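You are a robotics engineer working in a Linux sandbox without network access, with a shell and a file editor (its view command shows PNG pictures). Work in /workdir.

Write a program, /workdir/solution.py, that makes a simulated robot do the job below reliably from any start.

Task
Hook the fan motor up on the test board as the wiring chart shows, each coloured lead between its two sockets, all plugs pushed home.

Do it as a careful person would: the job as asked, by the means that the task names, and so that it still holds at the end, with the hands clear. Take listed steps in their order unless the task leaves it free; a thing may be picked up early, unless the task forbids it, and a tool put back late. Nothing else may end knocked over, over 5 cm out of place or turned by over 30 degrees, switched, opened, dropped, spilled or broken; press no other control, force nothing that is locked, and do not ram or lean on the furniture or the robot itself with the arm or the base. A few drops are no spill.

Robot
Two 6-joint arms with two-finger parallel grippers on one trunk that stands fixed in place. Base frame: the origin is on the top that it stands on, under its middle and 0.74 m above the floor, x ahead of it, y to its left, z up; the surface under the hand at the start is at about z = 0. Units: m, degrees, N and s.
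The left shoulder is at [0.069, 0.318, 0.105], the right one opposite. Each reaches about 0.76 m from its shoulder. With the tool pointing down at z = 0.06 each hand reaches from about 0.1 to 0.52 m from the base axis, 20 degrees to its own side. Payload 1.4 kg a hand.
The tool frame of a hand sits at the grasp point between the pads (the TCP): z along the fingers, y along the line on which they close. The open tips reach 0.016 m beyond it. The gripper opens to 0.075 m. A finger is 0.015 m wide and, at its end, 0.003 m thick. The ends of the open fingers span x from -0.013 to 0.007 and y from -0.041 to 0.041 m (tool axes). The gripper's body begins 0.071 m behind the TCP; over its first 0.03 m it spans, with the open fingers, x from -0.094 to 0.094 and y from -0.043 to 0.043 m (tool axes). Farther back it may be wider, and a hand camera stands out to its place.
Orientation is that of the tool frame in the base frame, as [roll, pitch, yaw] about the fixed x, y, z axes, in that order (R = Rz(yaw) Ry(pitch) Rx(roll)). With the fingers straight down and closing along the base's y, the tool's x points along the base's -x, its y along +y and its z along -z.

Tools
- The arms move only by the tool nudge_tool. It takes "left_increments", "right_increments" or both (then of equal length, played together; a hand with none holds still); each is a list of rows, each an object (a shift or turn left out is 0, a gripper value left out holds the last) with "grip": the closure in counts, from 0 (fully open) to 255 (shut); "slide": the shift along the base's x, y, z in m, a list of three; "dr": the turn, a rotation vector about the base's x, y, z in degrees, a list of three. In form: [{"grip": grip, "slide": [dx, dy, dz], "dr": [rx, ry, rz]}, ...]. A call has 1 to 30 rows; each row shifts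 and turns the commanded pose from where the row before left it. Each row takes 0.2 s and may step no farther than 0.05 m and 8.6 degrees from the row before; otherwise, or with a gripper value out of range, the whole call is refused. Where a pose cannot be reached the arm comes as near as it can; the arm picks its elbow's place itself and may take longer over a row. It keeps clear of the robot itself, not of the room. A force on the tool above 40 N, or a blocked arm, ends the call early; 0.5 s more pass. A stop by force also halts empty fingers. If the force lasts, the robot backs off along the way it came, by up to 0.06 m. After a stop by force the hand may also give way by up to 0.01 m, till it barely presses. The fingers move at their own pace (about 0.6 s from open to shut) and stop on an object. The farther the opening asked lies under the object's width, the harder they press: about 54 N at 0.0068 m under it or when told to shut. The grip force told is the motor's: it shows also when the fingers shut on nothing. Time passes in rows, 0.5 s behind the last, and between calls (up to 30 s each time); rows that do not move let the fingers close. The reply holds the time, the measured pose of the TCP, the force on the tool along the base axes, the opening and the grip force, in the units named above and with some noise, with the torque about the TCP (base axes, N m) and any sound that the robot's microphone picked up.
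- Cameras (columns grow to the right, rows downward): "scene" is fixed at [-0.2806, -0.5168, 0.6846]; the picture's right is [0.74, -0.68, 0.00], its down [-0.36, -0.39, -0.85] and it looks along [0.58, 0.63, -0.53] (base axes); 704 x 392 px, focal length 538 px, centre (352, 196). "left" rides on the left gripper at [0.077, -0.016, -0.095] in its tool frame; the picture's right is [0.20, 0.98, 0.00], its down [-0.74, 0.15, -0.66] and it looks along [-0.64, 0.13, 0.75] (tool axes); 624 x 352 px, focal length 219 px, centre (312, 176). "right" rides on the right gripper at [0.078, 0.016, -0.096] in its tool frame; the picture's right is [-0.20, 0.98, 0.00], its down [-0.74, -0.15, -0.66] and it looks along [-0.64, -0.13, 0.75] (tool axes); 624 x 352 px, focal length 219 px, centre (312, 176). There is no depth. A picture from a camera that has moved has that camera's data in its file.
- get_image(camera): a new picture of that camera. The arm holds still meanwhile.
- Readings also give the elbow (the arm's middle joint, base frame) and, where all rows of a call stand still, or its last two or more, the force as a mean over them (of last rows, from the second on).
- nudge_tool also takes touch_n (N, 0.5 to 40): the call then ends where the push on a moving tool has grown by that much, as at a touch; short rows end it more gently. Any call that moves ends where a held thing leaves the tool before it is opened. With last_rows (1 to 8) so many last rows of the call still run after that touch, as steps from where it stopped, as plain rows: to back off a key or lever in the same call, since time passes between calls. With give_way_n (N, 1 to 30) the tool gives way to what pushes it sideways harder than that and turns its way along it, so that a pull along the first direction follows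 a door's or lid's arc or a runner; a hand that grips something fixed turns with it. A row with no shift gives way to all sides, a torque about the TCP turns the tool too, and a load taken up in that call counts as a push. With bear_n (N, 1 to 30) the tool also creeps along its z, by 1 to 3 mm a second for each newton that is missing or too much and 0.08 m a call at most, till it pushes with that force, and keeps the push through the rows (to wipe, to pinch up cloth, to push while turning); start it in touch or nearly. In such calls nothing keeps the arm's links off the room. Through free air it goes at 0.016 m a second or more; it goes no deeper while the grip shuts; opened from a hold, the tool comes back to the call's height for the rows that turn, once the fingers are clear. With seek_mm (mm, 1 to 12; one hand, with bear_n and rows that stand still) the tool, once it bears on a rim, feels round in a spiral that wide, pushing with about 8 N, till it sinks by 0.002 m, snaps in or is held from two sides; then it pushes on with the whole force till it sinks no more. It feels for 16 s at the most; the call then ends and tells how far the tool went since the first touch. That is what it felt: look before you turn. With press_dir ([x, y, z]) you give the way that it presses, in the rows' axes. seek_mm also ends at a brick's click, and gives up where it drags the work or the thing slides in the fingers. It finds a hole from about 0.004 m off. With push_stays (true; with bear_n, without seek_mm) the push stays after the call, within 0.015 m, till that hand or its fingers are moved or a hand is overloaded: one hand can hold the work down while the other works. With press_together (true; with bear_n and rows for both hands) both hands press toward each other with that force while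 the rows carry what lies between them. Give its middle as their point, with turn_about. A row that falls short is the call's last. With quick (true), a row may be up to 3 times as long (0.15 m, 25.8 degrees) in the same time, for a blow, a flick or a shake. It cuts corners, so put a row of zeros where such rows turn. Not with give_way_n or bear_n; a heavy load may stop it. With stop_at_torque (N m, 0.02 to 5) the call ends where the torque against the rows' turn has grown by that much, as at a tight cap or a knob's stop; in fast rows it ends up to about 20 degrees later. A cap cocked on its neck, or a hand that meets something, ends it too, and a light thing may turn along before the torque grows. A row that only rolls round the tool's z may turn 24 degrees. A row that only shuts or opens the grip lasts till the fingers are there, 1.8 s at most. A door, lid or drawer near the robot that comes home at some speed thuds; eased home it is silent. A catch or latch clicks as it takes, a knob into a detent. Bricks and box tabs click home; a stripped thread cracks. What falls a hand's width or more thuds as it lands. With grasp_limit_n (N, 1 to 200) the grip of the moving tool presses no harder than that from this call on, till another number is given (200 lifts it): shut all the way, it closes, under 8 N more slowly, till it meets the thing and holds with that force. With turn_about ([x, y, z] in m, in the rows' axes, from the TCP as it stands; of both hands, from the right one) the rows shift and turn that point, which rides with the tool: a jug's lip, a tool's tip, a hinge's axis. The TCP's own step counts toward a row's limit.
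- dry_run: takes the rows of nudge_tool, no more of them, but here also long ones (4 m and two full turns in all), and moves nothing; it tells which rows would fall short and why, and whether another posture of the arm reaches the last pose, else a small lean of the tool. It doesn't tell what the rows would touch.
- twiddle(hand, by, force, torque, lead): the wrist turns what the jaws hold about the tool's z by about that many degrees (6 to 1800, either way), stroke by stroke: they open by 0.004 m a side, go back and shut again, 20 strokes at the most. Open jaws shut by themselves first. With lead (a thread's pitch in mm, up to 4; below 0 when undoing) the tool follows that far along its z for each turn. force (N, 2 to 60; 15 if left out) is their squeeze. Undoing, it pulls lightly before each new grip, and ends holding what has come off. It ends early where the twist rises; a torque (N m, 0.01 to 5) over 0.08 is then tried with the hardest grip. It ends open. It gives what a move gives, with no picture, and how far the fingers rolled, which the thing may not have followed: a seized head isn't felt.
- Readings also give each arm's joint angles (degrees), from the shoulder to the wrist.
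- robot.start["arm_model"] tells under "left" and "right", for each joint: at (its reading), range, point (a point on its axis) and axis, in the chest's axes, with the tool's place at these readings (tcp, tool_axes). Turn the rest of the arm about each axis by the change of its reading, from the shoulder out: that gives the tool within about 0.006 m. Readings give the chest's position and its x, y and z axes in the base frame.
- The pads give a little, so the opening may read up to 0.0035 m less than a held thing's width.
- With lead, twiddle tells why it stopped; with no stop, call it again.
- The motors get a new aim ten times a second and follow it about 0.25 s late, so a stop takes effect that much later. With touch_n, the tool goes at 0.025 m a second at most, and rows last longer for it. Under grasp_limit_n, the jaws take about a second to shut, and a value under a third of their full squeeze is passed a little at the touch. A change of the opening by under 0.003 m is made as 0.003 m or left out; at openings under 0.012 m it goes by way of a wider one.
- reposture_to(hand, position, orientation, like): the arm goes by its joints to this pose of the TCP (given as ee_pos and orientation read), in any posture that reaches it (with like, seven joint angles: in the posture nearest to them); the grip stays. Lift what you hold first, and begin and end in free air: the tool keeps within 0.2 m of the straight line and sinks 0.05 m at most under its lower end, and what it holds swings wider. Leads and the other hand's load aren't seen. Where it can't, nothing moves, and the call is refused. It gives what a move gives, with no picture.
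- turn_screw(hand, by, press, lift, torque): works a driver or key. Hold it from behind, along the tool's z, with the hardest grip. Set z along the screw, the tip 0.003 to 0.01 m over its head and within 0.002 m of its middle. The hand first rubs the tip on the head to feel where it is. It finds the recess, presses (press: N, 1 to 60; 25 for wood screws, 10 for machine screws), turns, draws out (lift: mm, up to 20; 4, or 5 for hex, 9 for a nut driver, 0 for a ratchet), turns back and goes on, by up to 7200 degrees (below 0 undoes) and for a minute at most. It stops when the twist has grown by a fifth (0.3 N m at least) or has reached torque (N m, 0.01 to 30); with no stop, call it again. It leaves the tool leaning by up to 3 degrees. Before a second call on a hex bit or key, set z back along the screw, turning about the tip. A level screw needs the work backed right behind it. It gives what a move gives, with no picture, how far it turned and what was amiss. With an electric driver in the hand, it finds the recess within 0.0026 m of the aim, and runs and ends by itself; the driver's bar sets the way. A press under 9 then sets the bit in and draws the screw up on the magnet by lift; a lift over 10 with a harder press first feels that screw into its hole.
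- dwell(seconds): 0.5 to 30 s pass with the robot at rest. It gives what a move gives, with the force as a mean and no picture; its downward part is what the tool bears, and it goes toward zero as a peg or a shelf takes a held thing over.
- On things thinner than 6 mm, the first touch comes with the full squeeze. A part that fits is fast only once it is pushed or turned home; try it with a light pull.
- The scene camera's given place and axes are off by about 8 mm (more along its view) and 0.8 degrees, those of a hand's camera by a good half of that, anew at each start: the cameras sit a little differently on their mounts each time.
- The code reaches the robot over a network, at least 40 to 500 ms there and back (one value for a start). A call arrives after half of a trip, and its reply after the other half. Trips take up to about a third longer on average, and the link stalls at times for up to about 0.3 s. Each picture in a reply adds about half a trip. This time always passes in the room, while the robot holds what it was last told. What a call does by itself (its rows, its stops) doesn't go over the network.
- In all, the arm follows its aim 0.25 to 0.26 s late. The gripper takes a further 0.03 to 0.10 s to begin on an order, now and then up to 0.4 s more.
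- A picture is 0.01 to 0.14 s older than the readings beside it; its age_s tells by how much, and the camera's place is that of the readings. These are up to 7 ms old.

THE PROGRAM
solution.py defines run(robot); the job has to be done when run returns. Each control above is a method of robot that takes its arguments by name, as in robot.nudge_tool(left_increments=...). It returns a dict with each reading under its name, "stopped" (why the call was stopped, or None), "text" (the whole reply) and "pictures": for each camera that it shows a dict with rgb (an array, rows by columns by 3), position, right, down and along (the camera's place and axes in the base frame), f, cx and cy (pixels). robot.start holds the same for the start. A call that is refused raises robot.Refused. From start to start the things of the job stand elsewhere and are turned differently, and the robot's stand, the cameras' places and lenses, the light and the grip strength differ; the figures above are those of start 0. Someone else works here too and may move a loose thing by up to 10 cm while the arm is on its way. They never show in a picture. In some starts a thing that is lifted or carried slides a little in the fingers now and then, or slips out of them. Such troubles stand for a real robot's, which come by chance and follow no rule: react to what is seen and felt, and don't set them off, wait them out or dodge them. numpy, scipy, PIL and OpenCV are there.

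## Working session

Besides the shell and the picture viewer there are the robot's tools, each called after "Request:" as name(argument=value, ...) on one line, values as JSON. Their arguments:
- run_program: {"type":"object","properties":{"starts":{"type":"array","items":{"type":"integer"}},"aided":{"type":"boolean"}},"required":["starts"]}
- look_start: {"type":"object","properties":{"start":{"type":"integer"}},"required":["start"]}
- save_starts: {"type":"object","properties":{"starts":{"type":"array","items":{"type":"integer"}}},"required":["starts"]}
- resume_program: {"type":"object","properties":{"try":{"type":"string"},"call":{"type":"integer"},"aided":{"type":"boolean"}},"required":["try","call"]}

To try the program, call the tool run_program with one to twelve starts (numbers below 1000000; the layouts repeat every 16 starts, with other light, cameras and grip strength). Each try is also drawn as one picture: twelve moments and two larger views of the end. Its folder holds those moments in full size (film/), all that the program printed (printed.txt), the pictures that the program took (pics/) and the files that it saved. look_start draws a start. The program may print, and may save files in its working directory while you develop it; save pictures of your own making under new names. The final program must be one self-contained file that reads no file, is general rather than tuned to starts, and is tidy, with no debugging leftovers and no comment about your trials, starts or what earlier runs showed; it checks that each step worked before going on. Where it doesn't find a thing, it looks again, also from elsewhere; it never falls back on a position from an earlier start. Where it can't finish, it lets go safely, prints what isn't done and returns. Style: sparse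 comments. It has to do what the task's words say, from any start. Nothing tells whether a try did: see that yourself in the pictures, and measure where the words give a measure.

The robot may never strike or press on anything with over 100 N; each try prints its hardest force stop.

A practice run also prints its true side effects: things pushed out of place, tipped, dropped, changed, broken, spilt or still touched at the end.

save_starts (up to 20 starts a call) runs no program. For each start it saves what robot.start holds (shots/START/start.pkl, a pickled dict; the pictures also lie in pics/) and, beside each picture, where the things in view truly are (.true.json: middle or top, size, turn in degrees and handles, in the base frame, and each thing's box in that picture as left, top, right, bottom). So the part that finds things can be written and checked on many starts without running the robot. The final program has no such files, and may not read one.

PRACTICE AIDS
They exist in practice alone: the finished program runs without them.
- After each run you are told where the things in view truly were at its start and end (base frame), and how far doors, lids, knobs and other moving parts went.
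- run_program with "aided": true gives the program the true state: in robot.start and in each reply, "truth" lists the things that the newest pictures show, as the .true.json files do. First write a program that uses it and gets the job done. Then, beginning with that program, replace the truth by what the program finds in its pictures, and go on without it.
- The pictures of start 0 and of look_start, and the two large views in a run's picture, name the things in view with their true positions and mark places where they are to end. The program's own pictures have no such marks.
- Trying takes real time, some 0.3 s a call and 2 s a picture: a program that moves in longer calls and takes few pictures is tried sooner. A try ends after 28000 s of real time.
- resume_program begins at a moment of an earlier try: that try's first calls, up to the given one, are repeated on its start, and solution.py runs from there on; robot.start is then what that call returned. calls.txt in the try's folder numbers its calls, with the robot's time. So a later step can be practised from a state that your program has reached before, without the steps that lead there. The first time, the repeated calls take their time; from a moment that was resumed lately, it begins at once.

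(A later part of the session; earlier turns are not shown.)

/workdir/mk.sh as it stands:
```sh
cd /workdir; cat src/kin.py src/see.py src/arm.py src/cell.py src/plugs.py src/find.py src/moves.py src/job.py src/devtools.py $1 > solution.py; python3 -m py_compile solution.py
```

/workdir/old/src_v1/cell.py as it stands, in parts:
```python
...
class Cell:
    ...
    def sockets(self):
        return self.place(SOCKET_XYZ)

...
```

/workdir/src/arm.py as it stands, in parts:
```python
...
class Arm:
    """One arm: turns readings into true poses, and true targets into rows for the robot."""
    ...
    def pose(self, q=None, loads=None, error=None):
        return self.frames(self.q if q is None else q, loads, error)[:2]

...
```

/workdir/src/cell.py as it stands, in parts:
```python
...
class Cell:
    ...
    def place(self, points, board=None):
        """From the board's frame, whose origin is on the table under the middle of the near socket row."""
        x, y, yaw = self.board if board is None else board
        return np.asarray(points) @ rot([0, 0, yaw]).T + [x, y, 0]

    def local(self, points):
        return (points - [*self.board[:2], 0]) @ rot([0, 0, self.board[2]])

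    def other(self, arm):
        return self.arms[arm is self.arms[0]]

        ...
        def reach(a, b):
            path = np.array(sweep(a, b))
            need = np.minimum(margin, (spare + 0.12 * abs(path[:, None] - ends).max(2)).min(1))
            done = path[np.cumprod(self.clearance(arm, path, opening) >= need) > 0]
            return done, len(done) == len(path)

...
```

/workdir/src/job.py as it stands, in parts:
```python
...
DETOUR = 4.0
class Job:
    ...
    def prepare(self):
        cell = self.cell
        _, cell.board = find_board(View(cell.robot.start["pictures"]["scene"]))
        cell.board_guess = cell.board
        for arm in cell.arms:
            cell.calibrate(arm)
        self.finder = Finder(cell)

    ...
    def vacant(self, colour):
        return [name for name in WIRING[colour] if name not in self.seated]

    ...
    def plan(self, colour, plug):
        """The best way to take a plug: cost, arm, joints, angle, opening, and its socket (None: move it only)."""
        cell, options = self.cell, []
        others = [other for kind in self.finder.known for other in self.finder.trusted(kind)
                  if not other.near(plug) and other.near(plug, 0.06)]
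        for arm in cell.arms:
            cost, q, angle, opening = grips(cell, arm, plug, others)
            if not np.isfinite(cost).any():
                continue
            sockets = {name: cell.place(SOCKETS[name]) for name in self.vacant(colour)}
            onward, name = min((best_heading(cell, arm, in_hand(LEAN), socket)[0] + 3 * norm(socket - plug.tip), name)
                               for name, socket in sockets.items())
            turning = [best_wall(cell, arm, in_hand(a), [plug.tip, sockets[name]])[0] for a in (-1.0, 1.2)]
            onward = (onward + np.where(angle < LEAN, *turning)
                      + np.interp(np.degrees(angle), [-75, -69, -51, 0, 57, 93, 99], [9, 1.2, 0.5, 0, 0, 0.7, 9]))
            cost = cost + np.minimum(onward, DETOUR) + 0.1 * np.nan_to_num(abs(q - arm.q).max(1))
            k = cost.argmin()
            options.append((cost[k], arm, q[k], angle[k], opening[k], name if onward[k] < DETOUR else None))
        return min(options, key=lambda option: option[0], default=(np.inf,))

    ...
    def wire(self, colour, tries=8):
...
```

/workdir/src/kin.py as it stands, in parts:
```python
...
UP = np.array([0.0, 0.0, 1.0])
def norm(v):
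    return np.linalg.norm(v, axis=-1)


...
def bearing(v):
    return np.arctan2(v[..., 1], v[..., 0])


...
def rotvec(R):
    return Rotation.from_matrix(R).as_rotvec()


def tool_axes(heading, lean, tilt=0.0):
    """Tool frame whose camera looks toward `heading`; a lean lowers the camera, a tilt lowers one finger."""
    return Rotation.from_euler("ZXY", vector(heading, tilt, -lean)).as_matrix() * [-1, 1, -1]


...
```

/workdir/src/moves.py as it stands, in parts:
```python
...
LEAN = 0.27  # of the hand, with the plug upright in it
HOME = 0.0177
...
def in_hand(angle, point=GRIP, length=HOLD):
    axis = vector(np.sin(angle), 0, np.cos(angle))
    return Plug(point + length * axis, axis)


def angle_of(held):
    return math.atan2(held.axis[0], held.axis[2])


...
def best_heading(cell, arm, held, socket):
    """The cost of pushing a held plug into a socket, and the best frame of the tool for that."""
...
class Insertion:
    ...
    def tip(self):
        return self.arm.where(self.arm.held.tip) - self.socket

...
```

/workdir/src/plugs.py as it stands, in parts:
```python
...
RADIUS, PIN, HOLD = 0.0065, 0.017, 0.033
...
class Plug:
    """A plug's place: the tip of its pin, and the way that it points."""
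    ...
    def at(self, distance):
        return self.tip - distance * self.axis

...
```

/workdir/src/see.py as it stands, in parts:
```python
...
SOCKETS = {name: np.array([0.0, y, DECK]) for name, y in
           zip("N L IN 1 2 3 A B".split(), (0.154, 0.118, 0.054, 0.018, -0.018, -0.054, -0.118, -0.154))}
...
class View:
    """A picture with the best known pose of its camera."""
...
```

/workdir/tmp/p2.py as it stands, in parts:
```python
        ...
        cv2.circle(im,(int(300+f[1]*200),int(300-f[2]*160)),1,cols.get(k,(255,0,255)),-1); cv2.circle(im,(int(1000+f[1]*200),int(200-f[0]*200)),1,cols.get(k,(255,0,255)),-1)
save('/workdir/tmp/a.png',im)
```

```bash
cd /workdir && cat > src/devtools.py <<'E'


import pickle, os, time, sys, copy, traceback
np.set_printoptions(precision=4, suppress=True, linewidth=200)
cv2.setNumThreads(1)
def TR(az,lean,tilt=0): return tool_axes(math.radians(az),math.radians(lean),math.radians(tilt))
class Rec:
    def __init__(s,robot,base=0): s.r=robot; s.start=robot.start; s.Refused=robot.Refused; s.log=[('start',None,robot.start)]; s.last=robot.start; s.base=base
    def __getattr__(s,name):
        if name.startswith('__'): raise AttributeError(name)
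        def f(**kw):
            out=getattr(s.r,name)(**kw); o=dict(out); o['pictures']={k:{a:b for a,b in p.items() if a!='rgb'} for k,p in out.get('pictures',{}).items()}; s.log.append((name,kw,o))
            if 'left_ee_pos' in out: s.last=out
            return out
        return f
LINES=[]; VIEWS={}; CTX={}; EVENTS=[]
def callno(): return len(CTX['rec'].log)-1+CTX['rec'].base
def say(*a): LINES.append(' '.join(str(x) for x in a))
def mm(v): return np.round(np.asarray(v)*1000,1)
def who(n=2): return '/'.join(f.name for f in traceback.extract_stack()[-n-3:-n] if f.name not in('wrapped','run','wire'))
def event(kind,**kw): EVENTS.append(dict(kw,kind=kind,call=callno(),t=CTX['rec'].last['time_s'],colour=CTX.get('colour'),name=CTX.get('name')))
View.__getstate__=lambda s:{k:x for k,x in s.__dict__.items() if k not in('rgb','log')}
Plug.__getstate__=lambda s:dict(s.__dict__,scenes=[])
_look=Arm.look
def look(self):
    v=_look(self)
    if 'rec' in CTX:
        cell=CTX['job'].cell; o=cell.other(self); v.call=callno()
        VIEWS[v.call]=dict(v.__getstate__(),side=self.side,who=who(),held=self.held and (self.held.tip.copy(),self.held.axis.copy()),colour=CTX.get('colour'),name=CTX.get('name'),boxes=cell.boxes,other=(o.q,o.opening))
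        say(f'#{v.call} look {self.side[0]} {who()}')
    return v
Arm.look=look
_run=Arm.run
def arm_run(self,path,*a,**kw):
    try: _run(self,path,*a,**kw)
    finally:
        if 'rec' in CTX: rep(self,who()+f' n{len(path)}')
Arm.run=arm_run
def rep(arm,tag=''):
    p,R=arm.pose(); g,G=arm.pose(arm.want); out=arm.robot.last; cell=CTX['job'].cell
    extra=[l for l in out['text'].split('\n') if not any(l.startswith(k) for k in ('time_s','left_','right_','chest','left joints allow','right joints allow'))]
    ins=CTX.get('ins'); tip=f' tip{mm(ins.tip())}' if ins and arm.held is not None else ''
    say(f"#{callno()} {out['time_s']} {arm.side[0]} {tag} p{np.round(cell.local(p)*1000).astype(int)} e{mm(p-g)} r{np.round(np.degrees(rotvec(R@G.T)),1)} F{arm.force} op {arm.opening}{tip}",extra or '')
def spy(owner,name,before=None,after=None):
    f=owner[name] if isinstance(owner,dict) else getattr(owner,name)
    def wrapped(*a,**kw):
        if 'rec' not in CTX: return f(*a,**kw)
        if before: before(*a,**kw)
        try: out=f(*a,**kw)
        except Setback as e:
            if not hasattr(e,'told'): e.told=1; say('SETBACK',name,e); event('setback',where=name,why=str(e))
            raise
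        if after: after(out,*a,**kw)
        return out
    owner.__setitem__(name,wrapped) if isinstance(owner,dict) else setattr(owner,name,wrapped)
def pl(p): cell=CTX['job'].cell; return f"{np.round(cell.local(p.at(HOLD))*1000).astype(int)} yaw {np.degrees(bearing(p.axis)):.0f} pitch {np.degrees(np.arcsin(p.axis[2])):.0f} s{p.score:.2f}"
def _connect(job,colour): CTX.update(colour=colour,name=None,ins=None); checkpoint(job,f'c{callno()}'); say('=====',colour,job.vacant(colour),'cpu %.0f'%time.process_time()); event('connect'); finish(CTX['rec'],False)
spy(Job,'connect',_connect)
spy(Job,'fetch',None,lambda out,job,c:(CTX.update(name=out[1]),event('fetched',side=out[0].side,angle=angle_of(out[0].held))))
spy(Job,'put_down',lambda *a:(CTX.update(ins=None),event('put_down')))
spy(Job,'recover')
def _plan(w,job,c,plug):
    if 'put_down' not in who(3): say('   plan',pl(plug),'->','none' if len(w)==1 else f'{w[1].side} cost {w[0]:.2f} phi {np.degrees(w[3]):.0f} open {w[4]} to {w[5]}'); CTX['plug']=plug
spy(Job,'plan',None,_plan)
spy(Finder,'look',None,lambda sc,f,arm:say('   known',CTX['colour'],[pl(p) for p in f.known[CTX['colour']][:4]]))
spy(globals(),'take',lambda cell,arm,*a:event('take',plug=pl(CTX['plug'])))
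spy(globals(),'pivot',lambda cell,arm,wall:(say('   wall',wall),event('pivot',wall=wall)))
spy(Insertion,'approach',lambda s:CTX.update(ins=s),lambda o,s:say('   T',mm(s.arm.held.tip),'phi %.1f'%np.degrees(angle_of(s.arm.held)),'socket corr',mm(s.socket-s.cell.place(SOCKETS[CTX['name']]))))
spy(Insertion,'wiggle',lambda *a:event('wiggle'))
spy(Insertion,'land',lambda *a:event('land'))
def _seated(o,s):
    p,R=s.arm.pose(); T=(s.socket-HOME*UP-p)@R; ax=-UP@R
    say('   SEATED T',mm(T),'phi %.1f side %.1f'%(np.degrees(np.arctan2(ax[0],ax[2])),np.degrees(ax[1]))); event('seated',T=T,axis=ax,side=s.arm.side,guess=s.arm.held.tip.copy(),snap='snap' in s.arm.heard)
spy(Insertion,'seat',None,_seated)
def finish(rec,full=True):
    open('say.txt','w').write('\n'.join(LINES)+'\n')
    if full: pickle.dump(rec.log,open('log.pkl','wb')); pickle.dump(VIEWS,open('views.pkl','wb')); pickle.dump(EVENTS,open('events.pkl','wb'))
class _P(pickle.Pickler):
    def persistent_id(s,o):
        if isinstance(o,Rec) or type(o).__name__ in('Fake','Sim'): return 'robot'
        if isinstance(o,type) and globals().get(o.__name__) is o and o.__module__ not in ('builtins',) and not o.__module__.startswith(('scipy','numpy')): return o.__name__
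def checkpoint(job,name):
    with open(name+'.pkl','wb') as f: _P(f).dump(job)
def restore(robot,f):
    class U(pickle.Unpickler):
        def persistent_load(s,k): return robot if k=='robot' else globals()[k]
    return U(open(f,'rb')).load()
def session(robot,body,resume=None):
    rec=Rec(robot,int(resume.split('/c')[-1][:-4]) if resume else 0); job=restore(rec,resume) if resume else Job(rec); CTX.update(rec=rec,job=job)
    import builtins; globals()['print']=lambda *a:say('PRINT',*a)
    try: body(job)
    except Exception: say(traceback.format_exc()); builtins.print('CRASH',traceback.format_exc()[-300:])
    finally:
        checkpoint(job,f'c{callno()}'); finish(rec); builtins.print('seated',len(job.seated),'setbacks',sum(e['kind']=='setback' for e in EVENTS),'cpu %.0f'%time.process_time())
E
cat > exp/j1.py <<'E'
def run(robot):
    def body(job):
        job.prepare()
        job.wire('brown',4)
    session(robot,body)
E
python3 - <<'E'
exec(open('/workdir/tmp/sub.py').read()) if 0 else None
open('/workdir/tmp/sub.py','w').write('''def sub(f,*pairs):
    s=open('/workdir/'+f).read()
    for a,b in zip(pairs[::2],pairs[1::2]):
        assert s.count(a)==1,(f,a,s.count(a)); s=s.replace(a,b)
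    open('/workdir/'+f,'w').write(s)
''')
exec(open('/workdir/tmp/sub.py').read())
sub('src/job.py',
"""            onward, name = min((best_heading(cell, arm, in_hand(LEAN), socket)[0] + 3 * norm(socket - plug.tip), name)
                               for name, socket in sockets.items())
""","""            reach = {name: best_heading(cell, arm, in_hand(LEAN), socket)[0] for name, socket in sockets.items()}
            name = min(sockets, key=lambda name: reach[name] + 3 * norm(sockets[name] - plug.tip))
""",
"onward = (onward + np.where","onward = (reach[name] + np.where",
"cost = cost + np.minimum(onward, DETOUR) +","cost = cost + np.minimum(onward, DETOUR + 0.3 * abs(abs(angle) - 1.1)) +")
E
sh mk.sh exp/j1.py
```

```text
(no output)
```

Request:
run_program(starts=[8,4], aided=true)

```text
start 8: the program ran to its end; ended at 260 s after 124 calls; force stops 0; side effects: none; picture: runs/022_start8/film.png
truly, at the start (base frame, m): brown patch lead middle [0.34, 0.397, 0.003]; brown banana plug middle [0.315, 0.284, 0.007], turned -8.0 degrees; brown banana plug middle [0.352, 0.282, 0.007], turned -176.0 degrees; blue patch lead middle [0.184, -0.321, 0.003]; blue banana plug middle [0.174, -0.206, 0.007], turned -178.0 degrees; blue banana plug middle [0.212, -0.209, 0.007], turned -6.0 degrees; white patch lead middle [0.502, 0.38, 0.003]; white banana plug middle [0.495, 0.265, 0.007], turned 1.0 degrees; white banana plug middle [0.533, 0.268, 0.007], turned -166.0 degrees; yellow patch lead middle [0.467, -0.339, 0.003]; yellow banana plug middle [0.509, -0.231, 0.007], turned 153.0 degrees; yellow banana plug middle [0.542, -0.25, 0.007], turned -32.0 degrees; red patch lead middle [0.192, 0.284, 0.003]; red banana plug middle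 [0.151, 0.176, 0.007], turned -12.0 degrees; red banana plug middle [0.188, 0.168, 0.007], turned 170.0 degrees; black patch lead middle [0.428, 0.429, 0.003]
truly, at the end (base frame, m): brown patch lead middle [0.219, 0.109, 0.032]; brown banana plug middle [0.181, 0.08, 0.01], turned -1.0 degrees; brown banana plug middle [0.297, 0.144, 0.057], turned 5.0 degrees; blue patch lead middle [0.184, -0.321, 0.003]; blue banana plug middle [0.174, -0.206, 0.007], turned -178.0 degrees; blue banana plug middle [0.212, -0.209, 0.007], turned -6.0 degrees; white patch lead middle [0.502, 0.38, 0.003]; white banana plug middle [0.495, 0.265, 0.007], turned 6.0 degrees; white banana plug middle [0.533, 0.268, 0.007], turned -166.0 degrees; yellow patch lead middle [0.467, -0.339, 0.003]; yellow banana plug middle [0.509, -0.231, 0.007], turned 153.0 degrees; yellow banana plug middle [0.542, -0.25, 0.007], turned -32.0 degrees; red banana plug middle [0.151, 0.176, 0.007], turned -12.0 degrees; red banana plug middle [0.188, 0.168, 0.007], turned 170.0 degrees; black patch lead middle [0.428, 0.429, 0.003]; black banana plug middle [0.401, 0.316, 0.007], turned -4.0 degrees
seated 1 setbacks 3 cpu 12

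start 4: the program ran to its end; ended at 202 s after 105 calls; force stops 0; side effects: hook brown lead is still touched; picture: runs/022_start4/film.png
truly, at the start (base frame, m): brown patch lead middle [0.347, 0.301, 0.003]; brown banana plug middle [0.32, 0.189, 0.007], turned -9.0 degrees; brown banana plug middle [0.358, 0.186, 0.007], turned -177.0 degrees; blue patch lead middle [0.29, -0.457, 0.003]; white patch lead middle [0.558, 0.3, 0.003]; white banana plug middle [0.55, 0.184, 0.007], turned 1.0 degrees; white banana plug middle [0.588, 0.188, 0.007], turned -167.0 degrees; yellow patch lead middle [0.509, -0.432, 0.003]; yellow banana plug middle [0.458, -0.328, 0.007], turned -163.0 degrees; yellow banana plug middle [0.495, -0.317, 0.007], turned 15.0 degrees; red patch lead middle [0.229, 0.257, 0.003]; red banana plug middle [0.168, 0.159, 0.007], turned -23.0 degrees; red banana plug middle [0.203, 0.145, 0.007], turned 158.0 degrees; black patch lead middle [0.447, 0.326, 0.003]; black banana plug middle [0.398, 0.221, 0.007], turned -20.0 degrees; black banana plug middle [0.435, 0.211, 0.007], turned 172.0 degrees
truly, at the end (base frame, m): brown patch lead middle [0.274, -0.039, 0.095]; brown banana plug middle [0.297, 0.044, 0.057], turned 1.0 degrees; brown banana plug middle [0.297, -0.02, 0.057], turned 46.0 degrees; blue patch lead middle [0.29, -0.457, 0.003]; blue banana plug middle [0.253, -0.348, 0.007], turned -167.0 degrees; blue banana plug middle [0.291, -0.341, 0.007], turned 7.0 degrees; white patch lead middle [0.558, 0.3, 0.003]; white banana plug middle [0.55, 0.184, 0.007], turned 1.0 degrees; white banana plug middle [0.588, 0.188, 0.007], turned -167.0 degrees; yellow patch lead middle [0.509, -0.432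, 0.003]; yellow banana plug middle [0.458, -0.328, 0.007], turned -163.0 degrees; yellow banana plug middle [0.495, -0.317, 0.007], turned 15.0 degrees; red patch lead middle [0.229, 0.257, 0.003]; red banana plug middle [0.168, 0.159, 0.007], turned -23.0 degrees; red banana plug middle [0.203, 0.145, 0.007], turned 158.0 degrees; black patch lead middle [0.447, 0.326, 0.003]
seated 2 setbacks 0 cpu 7
```

```bash
cd /workdir; sed -n '/=====/,$p' runs/022_start4/say.txt | cut -c1-175
```

```text
===== brown ['L', 'IN'] cpu 3
#36 80.5 r fetch/search/travel n8 p[  65 -212   88] e[-0.1  1.2 -0. ] r[ 0.4 -0.2 -0. ] F[0.2 0.7 2.4] op 0.0751 
#37 look r search/look
   known brown []
#39 90.8 r fetch/search/park n21 p[-260 -462  199] e[ 1.1 -1.1 -1.3] r[ 0.5 -0.5  0.3] F[ 1.9 -3.6  4.9] op 0.0751 
#40 95.2 l fetch/search/travel n11 p[  4 326  72] e[-3.2 -1.2 -1.5] r[ 0.2  0.  -0.3] F[-0.2  0.8  1.3] op 0.0751 
#41 look l search/look
   known brown ['[ 23 269   7] yaw -96 pitch -0 s0.74', '[ 61 266   6] yaw -95 pitch -1 s0.70', '[ 85 204  15] yaw 6 pitch -0 s0.36']
   plan [ 23 269   7] yaw -96 pitch -0 s0.74 -> left cost 0.39 phi 57 open 0.035 to L
   plan [ 61 266   6] yaw -95 pitch -1 s0.70 -> left cost 0.39 phi 57 open 0.035 to L
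#42 97.2 l fetch/travel n2 p[  9 328 109] e[ 1.6  1.  -1.3] r[-0.   0.4 -0.2] F[-0.4  0.2 -2.4] op 0.0751 
#43 99.2 l fetch/travel n7 p[ 21 271  66] e[-2.6 -2.2 -0.2] r[-0.4  0.  -0.2] F[-0.5  1.5  1.5] op 0.0751 
#44 look l fetch/look
   known brown ['[ 24 269   6] yaw -96 pitch -0 s0.74', '[ 61 266   7] yaw -94 pitch -0 s0.49']
   plan [ 24 269   6] yaw -96 pitch -0 s0.74 -> left cost 0.35 phi 57 open 0.035 to L
#45 101.7 l fetch/take n6 p[ 23 273  34] e[-0.6 -0.4  1. ] r[-0.2  0.3 -0. ] F[-1.7  0.8  2.7] op 0.0351 
#46 103.0 l fetch/take n3 p[ 25 273  16] e[ 0.9 -0.   0.9] r[-0.1 -0.1  0.1] F[0.7 1.9 5.6] op 0.0348 
#47 104.6 l fetch/take n0 p[ 26 273  16] e[1.9 0.1 1.3] r[-0.3 -0.3  0.2] F[-0.3 -0.8  3.1] op 0.0122 
#48 look l connect
   wall [0.03  0.158 0.   ]
#49 110.3 l pivot/travel n15 p[ 58 159  62] e[0.5 0.5 0.4] r[-0.3 -0.1  0.3] F[-3.5  4.4 -0.3] op 0.0122 
#50 111.8 l connect/pivot n0 p[ 57 159  61] e[ 0.1  0.9 -1. ] r[-0.1 -0.   0.3] F[0.2 0.7 0.5] op 0.0127 
#51 114.6 l connect/pivot n11 p[ 31 158  62] e[12.5 -2.8  0.3] r[-0.7 -2.6  0.4] F[ 3.9 -1.3 -1.4] op 0.0124 
#52 115.8 l connect/pivot n0 p[ 31 158  62] e[12.5 -2.8  0.2] r[-0.9 -2.8  0.4] F[ 6.5 -2.2 -0.3] op 0.0116 
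#53 116.7 l connect/pivot n1 p[ 52 158  79] e[3.5 0.8 1.4] r[-0.1 -1.   0.4] F[-2.3  2.3 -1.5] op 0.0116 
#54 look l connect
#55 118.9 l approach/travel n6 p[ -5 130 105] e[-0.   0.6  1. ] r[ 0.5  0.3 -0. ] F[-0.3 -0.6  3.1] op 0.0116 tip[ 3.  10.5 16.9] 
#56 look l connect/approach
#57 121.1 l approach/land n7 p[ -9 129  88] e[ 0.2 -1.   8.6] r[-0.7 -0.2 -0.1] F[ 0.5 -1.1  9.4] op 0.0116 tip[-0.6 10.4 -0. ] 
#58 look l connect/approach
   T [ 3.5  0.  42.4] phi 15.5 socket corr [-0.7 -0.6 -0. ]
#59 123.4 l enter/land n7 p[ -8 118  88] e[ 0.4 -2.8  8.6] r[-1.  -0.4 -0.1] F[0.1 0.4 8. ] op 0.0116 tip[-0.2 -1.7 -0.2] 
#60 125.6 l enter/wiggle n8 p[ -7 119  80] e[ 1.6 -2.5  0.9] r[-0.3 -0.5 -0. ] F[ 3.4 -2.5  3.6] op 0.0116 tip[ 1.1  0.4 -7.8] 
#61 126.6 l connect/seat n2 p[ -7 119  75] e[ 4.2 -6.9 14.5] r[-1.6 -1.8 -0. ] F[ 1.1 -2.  12.3] op 0.0116 tip[  0.7   0.3 -12.8] 
#62 127.7 l connect/seat n2 p[ -8 120  70] e[ 10.6 -13.8  26.1] r[-3.9 -4.1 -0.2] F[ 0.4 -2.3 16.1] op 0.0116 tip[  0.2   0.6 -17.7] ['heard: snap']
   SEATED T [ 3.5 -0.6 42.4] phi 14.9 side -0.3
#63 look l connect
#64 128.7 l connect/let_go n1 p[ -8 119  71] e[-0.1 -0.5  1.1] r[-0.  -0.2 -0.1] F[-0.5  2.1  1.2] op 0.0116 tip[  0.5   0.3 -16.5] 
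#65 129.9 l connect/let_go n0 p[ -9 119  71] e[-0.9 -0.3  0.6] r[-0.  -0.2 -0.1] F[-0.3  1.   2. ] op 0.0257 
#66 131.1 l connect/let_go n3 p[-21 122 116] e[-0.2 -0.7 -2.5] r[ 0.2  0.2 -0.2] F[ 0.3 -0.6 -2.3] op 0.0257 
===== brown ['IN'] cpu 5
#67 133.8 l fetch/search/travel n9 p[ 32 285  92] e[-1.2  1.2 -2.1] r[-0.   0.6 -0. ] F[ 2.1 -1.9  1.5] op 0.0748 
#68 look l search/look
   known brown ['[ 52 222   6] yaw 107 pitch 0 s0.67']
   plan [ 52 222   6] yaw 107 pitch 0 s0.67 -> left cost 1.68 phi 93 open 0.035 to IN
#69 135.2 l fetch/travel n1 p[ 34 284 111] e[1.3 0.3 1.4] r[-0.2 -0.3 -0. ] F[ 2.7 -0.4 -1.5] op 0.0748 
#70 141.2 l fetch/travel n15 p[ 49 225  68] e[-2.9 -0.4  1.1] r[ 0.2 -0.3  0.4] F[0.1 0.  1.9] op 0.0748 
#71 look l fetch/look
   known brown ['[ 51 218   7] yaw 103 pitch 0 s0.55']
   plan [ 51 218   7] yaw 103 pitch 0 s0.55 -> left cost 1.90 phi 93 open 0.035 to IN
#72 144.2 l fetch/take n7 p[ 51 220  33] e[-1.2 -0.8  0.4] r[-0.1  0.  -0. ] F[0.9 0.  3.1] op 0.0348 
#73 145.4 l fetch/take n3 p[ 52 220  17] e[-0.2 -0.9  2.2] r[ 0.  -0.1 -0. ] F[-2.3  2.6  2.2] op 0.0346 
#74 147.1 l fetch/take n0 p[ 52 220  17] e[ 0.  -0.9  2.2] r[ 0.1 -0.1 -0. ] F[0.4 0.2 3. ] op 0.0119 
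#75 look l connect
   wall [0.03  0.158 0.   ]
#76 152.1 l pivot/travel n17 p[ 60 157  55] e[ 1.  -1.   0.3] r[ 0.   0.6 -0.3] F[ 0.  -0.3  2.9] op 0.0119 
#77 153.5 l connect/pivot n0 p[ 60 158  54] e[ 0.4 -0.3 -1.5] r[ 0.2  0.4 -0. ] F[-0.1  1.8  1.1] op 0.0127 
#78 156.4 l connect/pivot n11 p[ 32 157  64] e[14.3 -3.9  1.8] r[-0.5 -3.3  0.7] F[ 5.6 -2.3  0.3] op 0.0127 
#79 157.6 l connect/pivot n0 p[ 32 157  64] e[14.1 -3.8  1.8] r[-0.5 -3.3  0.6] F[ 6.3 -2.9  0.7] op 0.0116 
#80 158.4 l connect/pivot n1 p[ 53 157  79] e[4.1 0.4 0.2] r[ 0.1 -0.9  0.2] F[-5.9  3.3 -1.3] op 0.0116 
#81 look l connect
#82 160.7 l approach/travel n7 p[ -6  68 102] e[-1.7 -0.  -1.3] r[0.5 0.  0. ] F[ 0.4 -0.1  3.2] op 0.0116 tip[ 3.9  9.  14.7] 
#83 look l connect/approach
#84 162.9 l approach/land n7 p[-7 67 91] e[ 1.9 -2.3 13.5] r[-1.3 -1.  -0.1] F[0.2 1.6 8.6] op 0.0116 tip[3.9 8.4 3.8] 
#85 look l connect/approach
   T [ 1.7  0.  46.1] phi 15.5 socket corr [-1.1 -0.5 -0. ]
#86 165.2 l enter/land n7 p[-13  59  91] e[-0.6 -1.9  9.7] r[-1.1 -0.6  0.1] F[-1.7  2.4  5.5] op 0.0116 tip[-2.7  0.7 -0.1] 
#87 167.4 l enter/wiggle n8 p[-12  59  91] e[-1.8 -1.6 10.2] r[-0.8 -0.1 -0.1] F[ 3.1 -4.   9.4] op 0.0116 tip[-2.3  0.5  0.2] 
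#88 169.7 l enter/wiggle n8 p[-11  59  91] e[-1.3 -1.2 10.2] r[-0.8  0.  -0.3] F[ 2.6 -3.2  9.7] op 0.0116 tip[-1.6  1.1  0.1] 
#89 171.7 l enter/land n7 p[-14  59  91] e[-0.1 -3.3  9.9] r[-1.  -0.1 -0.3] F[ 4.  -2.9 10. ] op 0.0116 tip[-4.   0.8 -0. ] 
#90 174.1 l enter/wiggle n8 p[-14  60  91] e[-0.4 -3.7  9.8] r[-1.1 -0.6 -0.2] F[0.8 0.5 7.2] op 0.0116 tip[-3.5  1.1 -0. ] 
#91 176.3 l enter/wiggle n8 p[-13  60  91] e[ 0.2 -3.4  9.8] r[-1.3 -0.4 -0.3] F[ 2.6 -2.9  8.5] op 0.0116 tip[-2.8  1.5  0. ] 
#92 178.3 l enter/land n7 p[-6 57 91] e[ 0.1 -2.3  9.9] r[-1.  -0.5 -0.2] F[ 2.1 -4.2  9.6] op 0.0116 tip[ 3.5 -1.5 -0.1] 
#93 180.6 l enter/wiggle n8 p[-6 57 91] e[-0.2 -2.4  9.9] r[-0.9 -0.5 -0.1] F[ 2.9 -2.7  8.7] op 0.0116 tip[ 3.7 -1.5 -0.1] 
#94 182.8 l enter/wiggle n8 p[-6 57 91] e[-0.3 -2.4 10. ] r[-0.8 -0.6 -0.2] F[ 2.3 -2.4  9. ] op 0.0116 tip[ 3.7 -1.4  0. ] 
#95 184.9 l enter/land n7 p[-16  63  91] e[ 1.  -1.7  9.7] r[-1.1 -0.6 -0. ] F[ 1.6 -0.9  7.5] op 0.0116 tip[-5.6  4.8 -0.1] 
#96 187.1 l enter/wiggle n8 p[-16  63  91] e[ 1.9 -1.5  9.7] r[-0.6 -0.9 -0.1] F[ 3.1 -2.5  8.4] op 0.0116 tip[-5.6  4.8 -0. ] 
#97 189.4 l enter/wiggle n8 p[-16  63  91] e[ 1.9 -1.7  9.7] r[-0.7 -0.6 -0.3] F[ 4.3 -3.4  9.7] op 0.0116 tip[-5.6  4.6 -0.1] 
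#98 191.4 l enter/land n7 p[-5 54 90] e[-0.7 -2.2  9.5] r[-1.2 -0.5 -0.2] F[-0.6  1.9  5. ] op 0.0116 tip[ 5.1 -4.6 -0.6] 
#99 193.7 l enter/wiggle n8 p[-3 56 86] e[-1.  -1.3  4.9] r[-0.3 -0.1  0. ] F[ 1.6 -1.6  6.6] op 0.0116 tip[ 6.4 -2.1 -5.4] 
#100 194.7 l connect/seat n2 p[-4 57 84] e[ 3.  -6.8 21.3] r[-2.5 -1.9  0.1] F[ 2.6 -2.9 13.1] op 0.0116 tip[ 6.3 -1.8 -6.7] 
#101 197.5 l connect/seat n11 p[-9 60 73] e[  4.1 -12.1  26.5] r[-4.5 -1.8 -0.3] F[ 1.4 -2.9 15. ] op 0.0116 tip[ -0.6   2.  -18.7] ['heard: snap']
   SEATED T [ 0.  -1.4 45.4] phi 12.6 side 0.4
#102 look l connect
#103 198.5 l connect/let_go n1 p[-9 59 74] e[ 0.  -0.3  1.3] r[-0.2 -0.   0. ] F[ 4.5 -4.   4.2] op 0.0116 tip[ -0.5   1.1 -17.5] 
#104 200.4 l connect/let_go n0 p[-8 59 74] e[ 0.4 -0.1  1.3] r[-0.2 -0.   0. ] F[-0.4 -0.7 -0.4] op 0.0257 
#105 201.6 l connect/let_go n3 p[-18  64 121] e[ 0.5 -0.7 -0.4] r[ 0.1  0.3 -0.2] F[-0.1  1.6 -3.1] op 0.0257 
```

View /workdir/runs/022_start4/film.png

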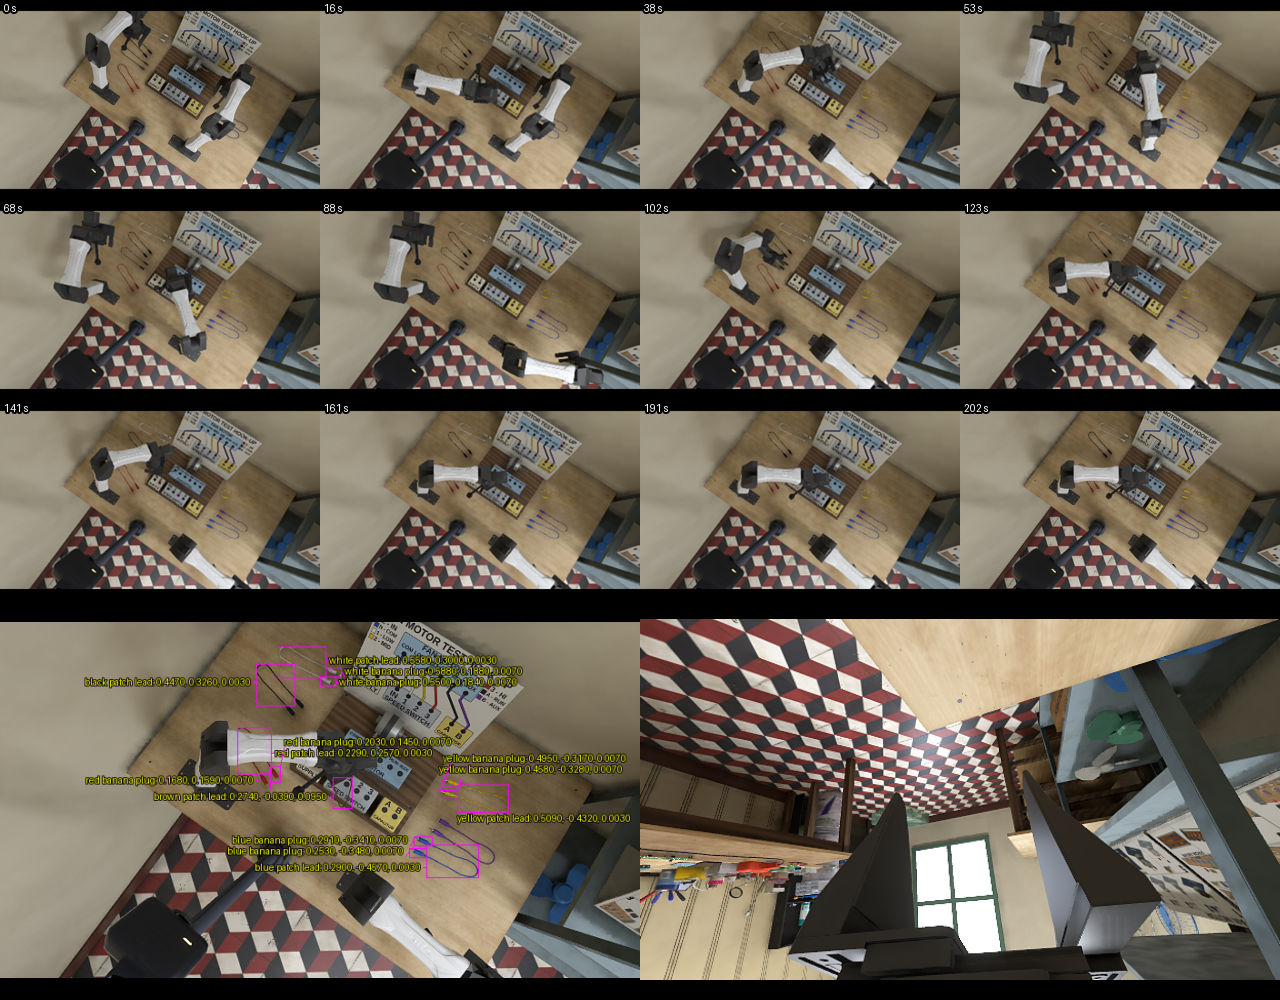

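```bash
cd /workdir && cat > sh.py <<'E'
# usage: sh.py run cols scale [crop x0,y0,x1,y1|-] calls... (run/call allowed) -> tmp/a.png
import sys, glob, cv2, numpy as np
a=sys.argv[1:]; run,cols,sc,crop=a[0],int(a[1]),float(a[2]),a[3]; ims=[]
for k in a[4:]:
    r,k=k.split('/') if '/' in k else (run,k)
    f=sorted(glob.glob(f'/workdir/runs/{r.replace("_","_start")}/pics/{int(k):03d}_*.png'))[0]; im=cv2.resize(cv2.imread(f),(624,352))
    if crop!='-':
        x0,y0,x1,y1=map(int,crop.split(','))
        if 'right' in f: x0,x1=624-x1,624-x0
        im=im[y0:y1,x0:x1]
    im=(255*(im/255)**0.8).astype(np.uint8)
    im=cv2.resize(im,None,fx=sc,fy=sc,interpolation=cv2.INTER_CUBIC if sc>1 else cv2.INTER_AREA).copy()
    cv2.putText(im,f'{r}/{k}',(4,14),0,0.45,(0,255,0),1); ims.append(im)
while len(ims)%cols: ims.append(ims[0]*0)
cv2.imwrite('/workdir/tmp/a.png',np.vstack([np.hstack(ims[i:i+cols]) for i in range(0,len(ims),cols)]))
E
python3 sh.py 022_4 5 2.6 285,80,385,180 48 54 56 58 63 75 81 83 85 102; sed -n '/=====/,$p' runs/022_start8/say.txt | grep -v "^#.*\(land\|wiggle\|let_go\|seat\)" | cut -c1-150 | tail -75
```

```text
   wall [0.03  0.158 0.   ]
#47 100.8 l pivot/travel n15 p[ 58 158  63] e[ 0.2 -0.9  1. ] r[-0.3 -0.  -0. ] F[0.4 0.  2.7] op 0.012 
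#48 102.3 l connect/pivot n0 p[ 57 158  61] e[-0.2 -0.3 -0.5] r[ 0.1  0.1 -0.2] F[0.4 0.1 1.9] op 0.0127 
#49 105.2 l connect/pivot n11 p[ 31 158  63] e[13.2 -2.6  1.1] r[-0.5 -2.8  0.3] F[ 5.9 -1.8  0.5] op 0.0127 
#50 106.5 l connect/pivot n0 p[ 31 158  63] e[13.1 -2.5  1. ] r[-0.5 -2.7  0.3] F[ 3.5 -0.8  1.2] op 0.0117 
#51 107.3 l connect/pivot n1 p[ 50 159  76] e[ 1.9  2.2 -1.2] r[ 0.4 -0.2  0.2] F[-7.4  2.  -3.8] op 0.0117 
#52 look l connect
#53 109.9 l approach/travel n7 p[ -9 125 104] e[-0.9 -2.2 -0.1] r[ 0.   0.2 -0.3] F[ 1.5 -1.2  2.8] op 0.0117 tip[-1.   6.7 15.9] 
#54 look l connect/approach
#56 look l connect/approach
   T [ 3.7  0.  43. ] phi 15.5 socket corr [ 0.1 -0.1 -0. ]
   SEATED T [ 1.6  0.  43.9] phi 15.3 side -0.5
#60 look l connect
===== brown ['IN'] cpu 5
#64 123.4 l fetch/search/travel n10 p[ 33 260 119] e[-1.9 -0.  -0.3] r[ 0.1  0.2 -0. ] F[ 2.5 -1.2  1.6] op 0.075 
#65 look l search/look
   known brown ['[  9 241   7] yaw 136 pitch -0 s0.67']
   plan [  9 241   7] yaw 136 pitch -0 s0.67 -> left cost 1.09 phi 81 open 0.035 to IN
#66 129.8 l fetch/travel n14 p[  8 242  68] e[-0.3 -0.7  0.6] r[-0.4 -0.1  0.5] F[ 3.  -1.6  2.9] op 0.075 
#67 look l fetch/look
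   known brown ['[  9 239   7] yaw 135 pitch -0 s0.54']
   plan [  9 239   7] yaw 135 pitch -0 s0.54 -> left cost 0.99 phi 87 open 0.035 to IN
#68 132.5 l fetch/take n6 p[  9 241  34] e[1.  1.  0.5] r[ 0.3 -0.   0.2] F[-1.  -0.2  1.9] op 0.035 
#69 133.8 l fetch/take n3 p[  8 241  16] e[-0.2  0.7  0.6] r[0.4 0.1 0.2] F[-3.   2.2  0.8] op 0.035 
#70 135.4 l fetch/take n0 p[  8 241  16] e[-0.1  0.7  0.7] r[0.4 0.1 0.1] F[-0.4  0.8  1.9] op 0.0118 
#71 look l connect
   wall [0.03  0.158 0.   ]
#72 140.0 l pivot/travel n13 p[ 56 158  58] e[-1.1 -0.1  0.4] r[ 0.   0.2 -0.2] F[-1.6  2.   3.3] op 0.0118 
#73 141.5 l connect/pivot n0 p[ 56 159  56] e[-1.1  0.4 -1.6] r[-0.   0.3 -0.2] F[1.1 0.2 2.1] op 0.0127 
#74 144.3 l connect/pivot n11 p[ 35 156  64] e[18.  -3.7  2.7] r[-0.3 -4.3  0.3] F[ 7.5 -1.7 -0.5] op 0.0126 
#75 145.6 l connect/pivot n0 p[ 35 156  64] e[18.1 -4.2  2.5] r[-0.3 -4.3  0.3] F[ 5.2 -1.5  0.4] op 0.0117 
#76 146.7 l connect/pivot n1 p[ 58 155  78] e[ 5.2 -0.1 -0.9] r[ 0.  -1.5  0.2] F[-3.8  0.3 -1.8] op 0.0117 
#77 look l connect
#78 149.7 l approach/travel n9 p[ -8  63 104] e[ 0.6 -2.2  0.9] r[-0.7  0.  -0.1] F[-2.1  2.   1.1] op 0.0117 tip[ 2.4  6.8 16.9] 
#79 look l connect/approach
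#81 look l connect/approach
   T [ 1.   0.  41.8] phi 15.5 socket corr [ 0.5  1.1 -0. ]
SETBACK connect the pin did not find the socket
PRINT the pin did not find the socket
#100 198.7 l put_down/travel n16 p[-150   59   43] e[ 8.2 -3.   1.5] r[ 0.3 -1.6  0.7] F[-0.7 -0.2  4.3] op 0.0117 
===== brown ['IN'] cpu 8
#104 203.3 l fetch/search/travel n1 p[-138   81  110] e[ 0.  -0.3  0.4] r[-0.2  0.2 -0.2] F[-0.7 -0.1 -3. ] op 0.0257 
#105 205.8 l fetch/search/travel n9 p[-47  47 138] e[-1.4  1.  -1.6] r[ 0.4  0.6 -0.1] F[2.  0.3 0.1] op 0.0746 
#106 look l search/look
   known brown ['[-116   56    7] yaw -92 pitch -2 s0.72']
   plan [-116   56    7] yaw -92 pitch -2 s0.72 -> left cost 1.02 phi -51 open 0.035 to IN
#107 211.9 l fetch/travel n22 p[-116   63   66] e[-0.1 -0.9  1.3] r[ 0.1 -0.2  0.1] F[-0.6  0.8  2.3] op 0.0746 
#108 look l fetch/look
   known brown ['[-73  49   7] yaw 148 pitch -1 s0.42']
   plan [-73  49   7] yaw 148 pitch -1 s0.42 -> right cost 2.01 phi -69 open 0.035 to IN
#110 220.5 l fetch/park n32 p[-267  507  200] e[ 1.5 -1.8 -0.4] r[ 0.  -0.2 -0.4] F[ 1.9 -1.4 -2.8] op 0.0746 
#112 230.9 r fetch/travel n24 p[-64  43  68] e[ 1.4 -1.3  2. ] r[-0.1  0.1 -0.2] F[3.1 2.  2.7] op 0.075 
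#113 look r fetch/look
   known brown ['[-119   63    6] yaw -93 pitch 1 s0.57', '[-90 117   7] yaw 83 pitch -0 s0.38']
   plan [-119   63    6] yaw -93 pitch 1 s0.57 -> left cost 1.06 phi -51 open 0.035 to IN
#115 241.4 r fetch/park n22 p[ -34 -479  200] e[ 3.1  0.6 -0.3] r[ 0.  -0.2  0.4] F[ 2.8 -2.4  3.4] op 0.075 
#117 249.3 l fetch/travel n33 p[-119   70   63] e[-1.1 -1.9  0. ] r[ 0.  -0.3 -0.1] F[0.5 1.7 2.4] op 0.0746 
#118 look l fetch/look
   known brown ['[-90 117   7] yaw 83 pitch -0 s0.38']
   plan [-90 117   7] yaw 83 pitch -0 s0.38 -> left cost 0.59 phi 57 open 0.035 to IN
#119 251.0 l fetch/travel n2 p[-119   71  110] e[-0.6 -0.4 -0.4] r[-0.1 -0.1  0.1] F[ 0.5 -0.5 -3.7] op 0.0746 
#120 254.3 l fetch/travel n13 p[-90 115  70] e[-0.1  1.8  3.2] r[-0.1  1.1  0.3] F[1.2 0.6 1.7] op 0.0746 
#121 look l fetch/look
   known brown ['[-117   56    7] yaw -93 pitch -0 s0.60']
   plan [-117   56    7] yaw -93 pitch -0 s0.60 -> left cost 0.89 phi -51 open 0.035 to IN
SETBACK fetch the brown plug does not lie still
PRINT the brown plug does not lie still
===== brown ['IN'] cpu 12
   plan [-117   56    7] yaw -93 pitch -0 s0.60 -> left cost 0.89 phi -51 open 0.035 to IN
#122 256.1 l fetch/travel n1 p[-89 113  86] e[ 1.4  0.1 -2.3] r[0.6 0.9 0.4] F[ 0.1  0.4 -3.4] op 0.0746 
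#123 259.4 l fetch/travel n13 p[-118   64   64] e[-0.8  0.6 -0.1] r[0.6 0.  0.2] F[0.  0.6 2.1] op 0.0746 
#124 look l fetch/look
   known brown []
SETBACK fetch the brown plug is not where it was
PRINT the brown plug is not where it wasTraceback (most recent call last):
  File "/workdir/sh.py", line 6, in <module>
    f=sorted(glob.glob(f'/workdir/runs/{r.replace("_","_start")}/pics/{int(k):03d}_*.png'))[0]; im=cv2.resize(cv2.imread(f),(624,352))
      ~~~~~~~~~~~~~~~~~~~~~~~~~~~~~~~~~~~~~~~~~~~~~~~~~~~~~~~~~~~~~~~~~~~~~~~~~~~~~~~~~~~~~^^^
IndexError: list index out of range
```

View /workdir/tmp/a.png

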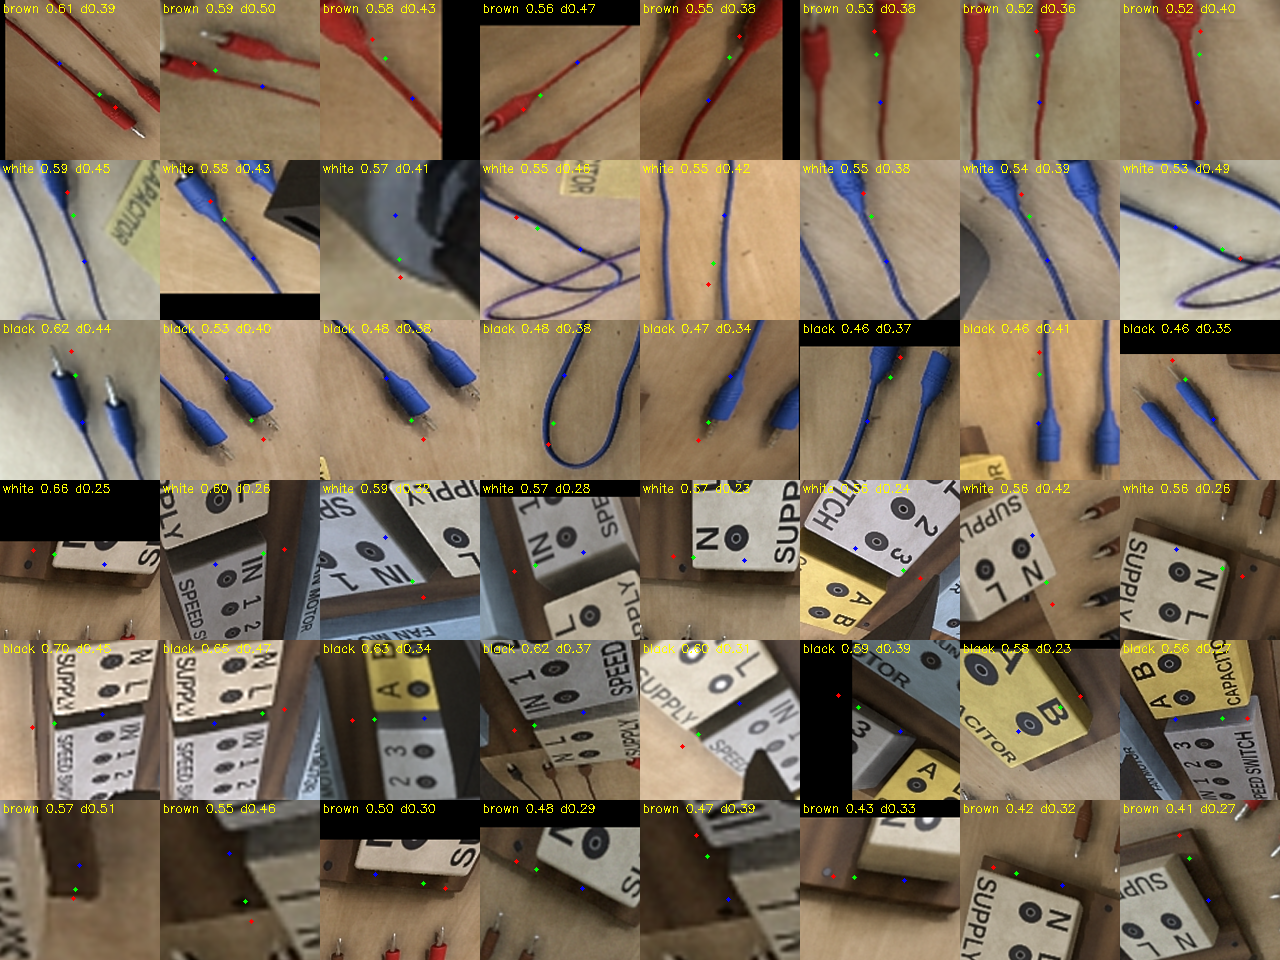

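```bash
cd /workdir && ls runs/022_start4/pics | grep png | tr '\n' ' '; python3 -c "
import pickle; print(list(pickle.load(open('runs/022_start4/views.pkl','rb'))))"; sed -n 30,45p runs/022_start4/calls.txt
```

```text
000_left.png 000_right.png 000_scene.png 002_left.png 005_left.png 007_left.png 010_left.png 012_left.png 016_left.png 019_left.png 023_left.png 027_right.png 030_right.png 032_right.png 035_right.png 037_right.png 040_right.png 043_right.png 045_right.png 048_right.png 054_left.png 057_left.png 062_left.png 070_left.png 072_left.png 074_left.png 080_left.png 086_left.png 090_left.png 094_left.png 101_left.png 104_left.png 106_left.png 126_left.png [2, 4, 6, 8, 10, 13, 15, 18, 21, 23, 25, 27, 29, 31, 33, 35, 37, 41, 44, 48, 54, 56, 58, 63, 68, 71, 75, 81, 83, 85, 102]
30 67.7 s nudge_tool
31 67.8 s get_image
32 73.6 s nudge_tool
33 73.8 s get_image
34 76.7 s nudge_tool
35 76.9 s get_image
36 80.5 s nudge_tool
37 80.6 s get_image
38 87.8 s nudge_tool
39 90.8 s nudge_tool
40 95.2 s nudge_tool
41 95.4 s get_image
42 97.2 s nudge_tool
43 99.2 s nudge_tool
44 99.3 s get_image
45 101.7 s nudge_tool
```

```bash
cd /workdir && cat > tmp/pics.py <<'E'
import glob,pickle,functools
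def rdir(r): return r if r.startswith('/') else f'/workdir/runs/{r.replace("_","_start") if "start" not in r else r.split("/")[-1]}'
@functools.lru_cache(None)
def picfiles(r):
    V=pickle.load(open(rdir(r)+'/views.pkl','rb')); F=sorted(glob.glob(rdir(r)+'/pics/*.png'),key=lambda f:int(f.split('/')[-1].split('_')[0]))
    return dict(zip(V,F[len(F)-len(V):]))
E
python3 - <<'E'
exec(open('/workdir/tmp/sub.py').read())
sub('sh.py',"import sys, glob, cv2, numpy as np\n","import sys, glob, cv2, numpy as np\nexec(open('/workdir/tmp/pics.py').read())\n",
"""sorted(glob.glob(f'/workdir/runs/{r.replace("_","_start")}/pics/{int(k):03d}_*.png'))[0]""","picfiles(r)[int(k)]")
E
python3 sh.py 022_4 5 2.6 285,80,385,180 48 54 56 58 63 75 81 83 85 102 022_8/46 022_8/52 022_8/54 022_8/56 022_8/60 022_8/71 022_8/77 022_8/79 022_8/81; cp tmp/a.png tmp/b.png; python3 sh.py 022_8 2 1 - 65 67 106 108 113 118
```

```text
(no output)
```

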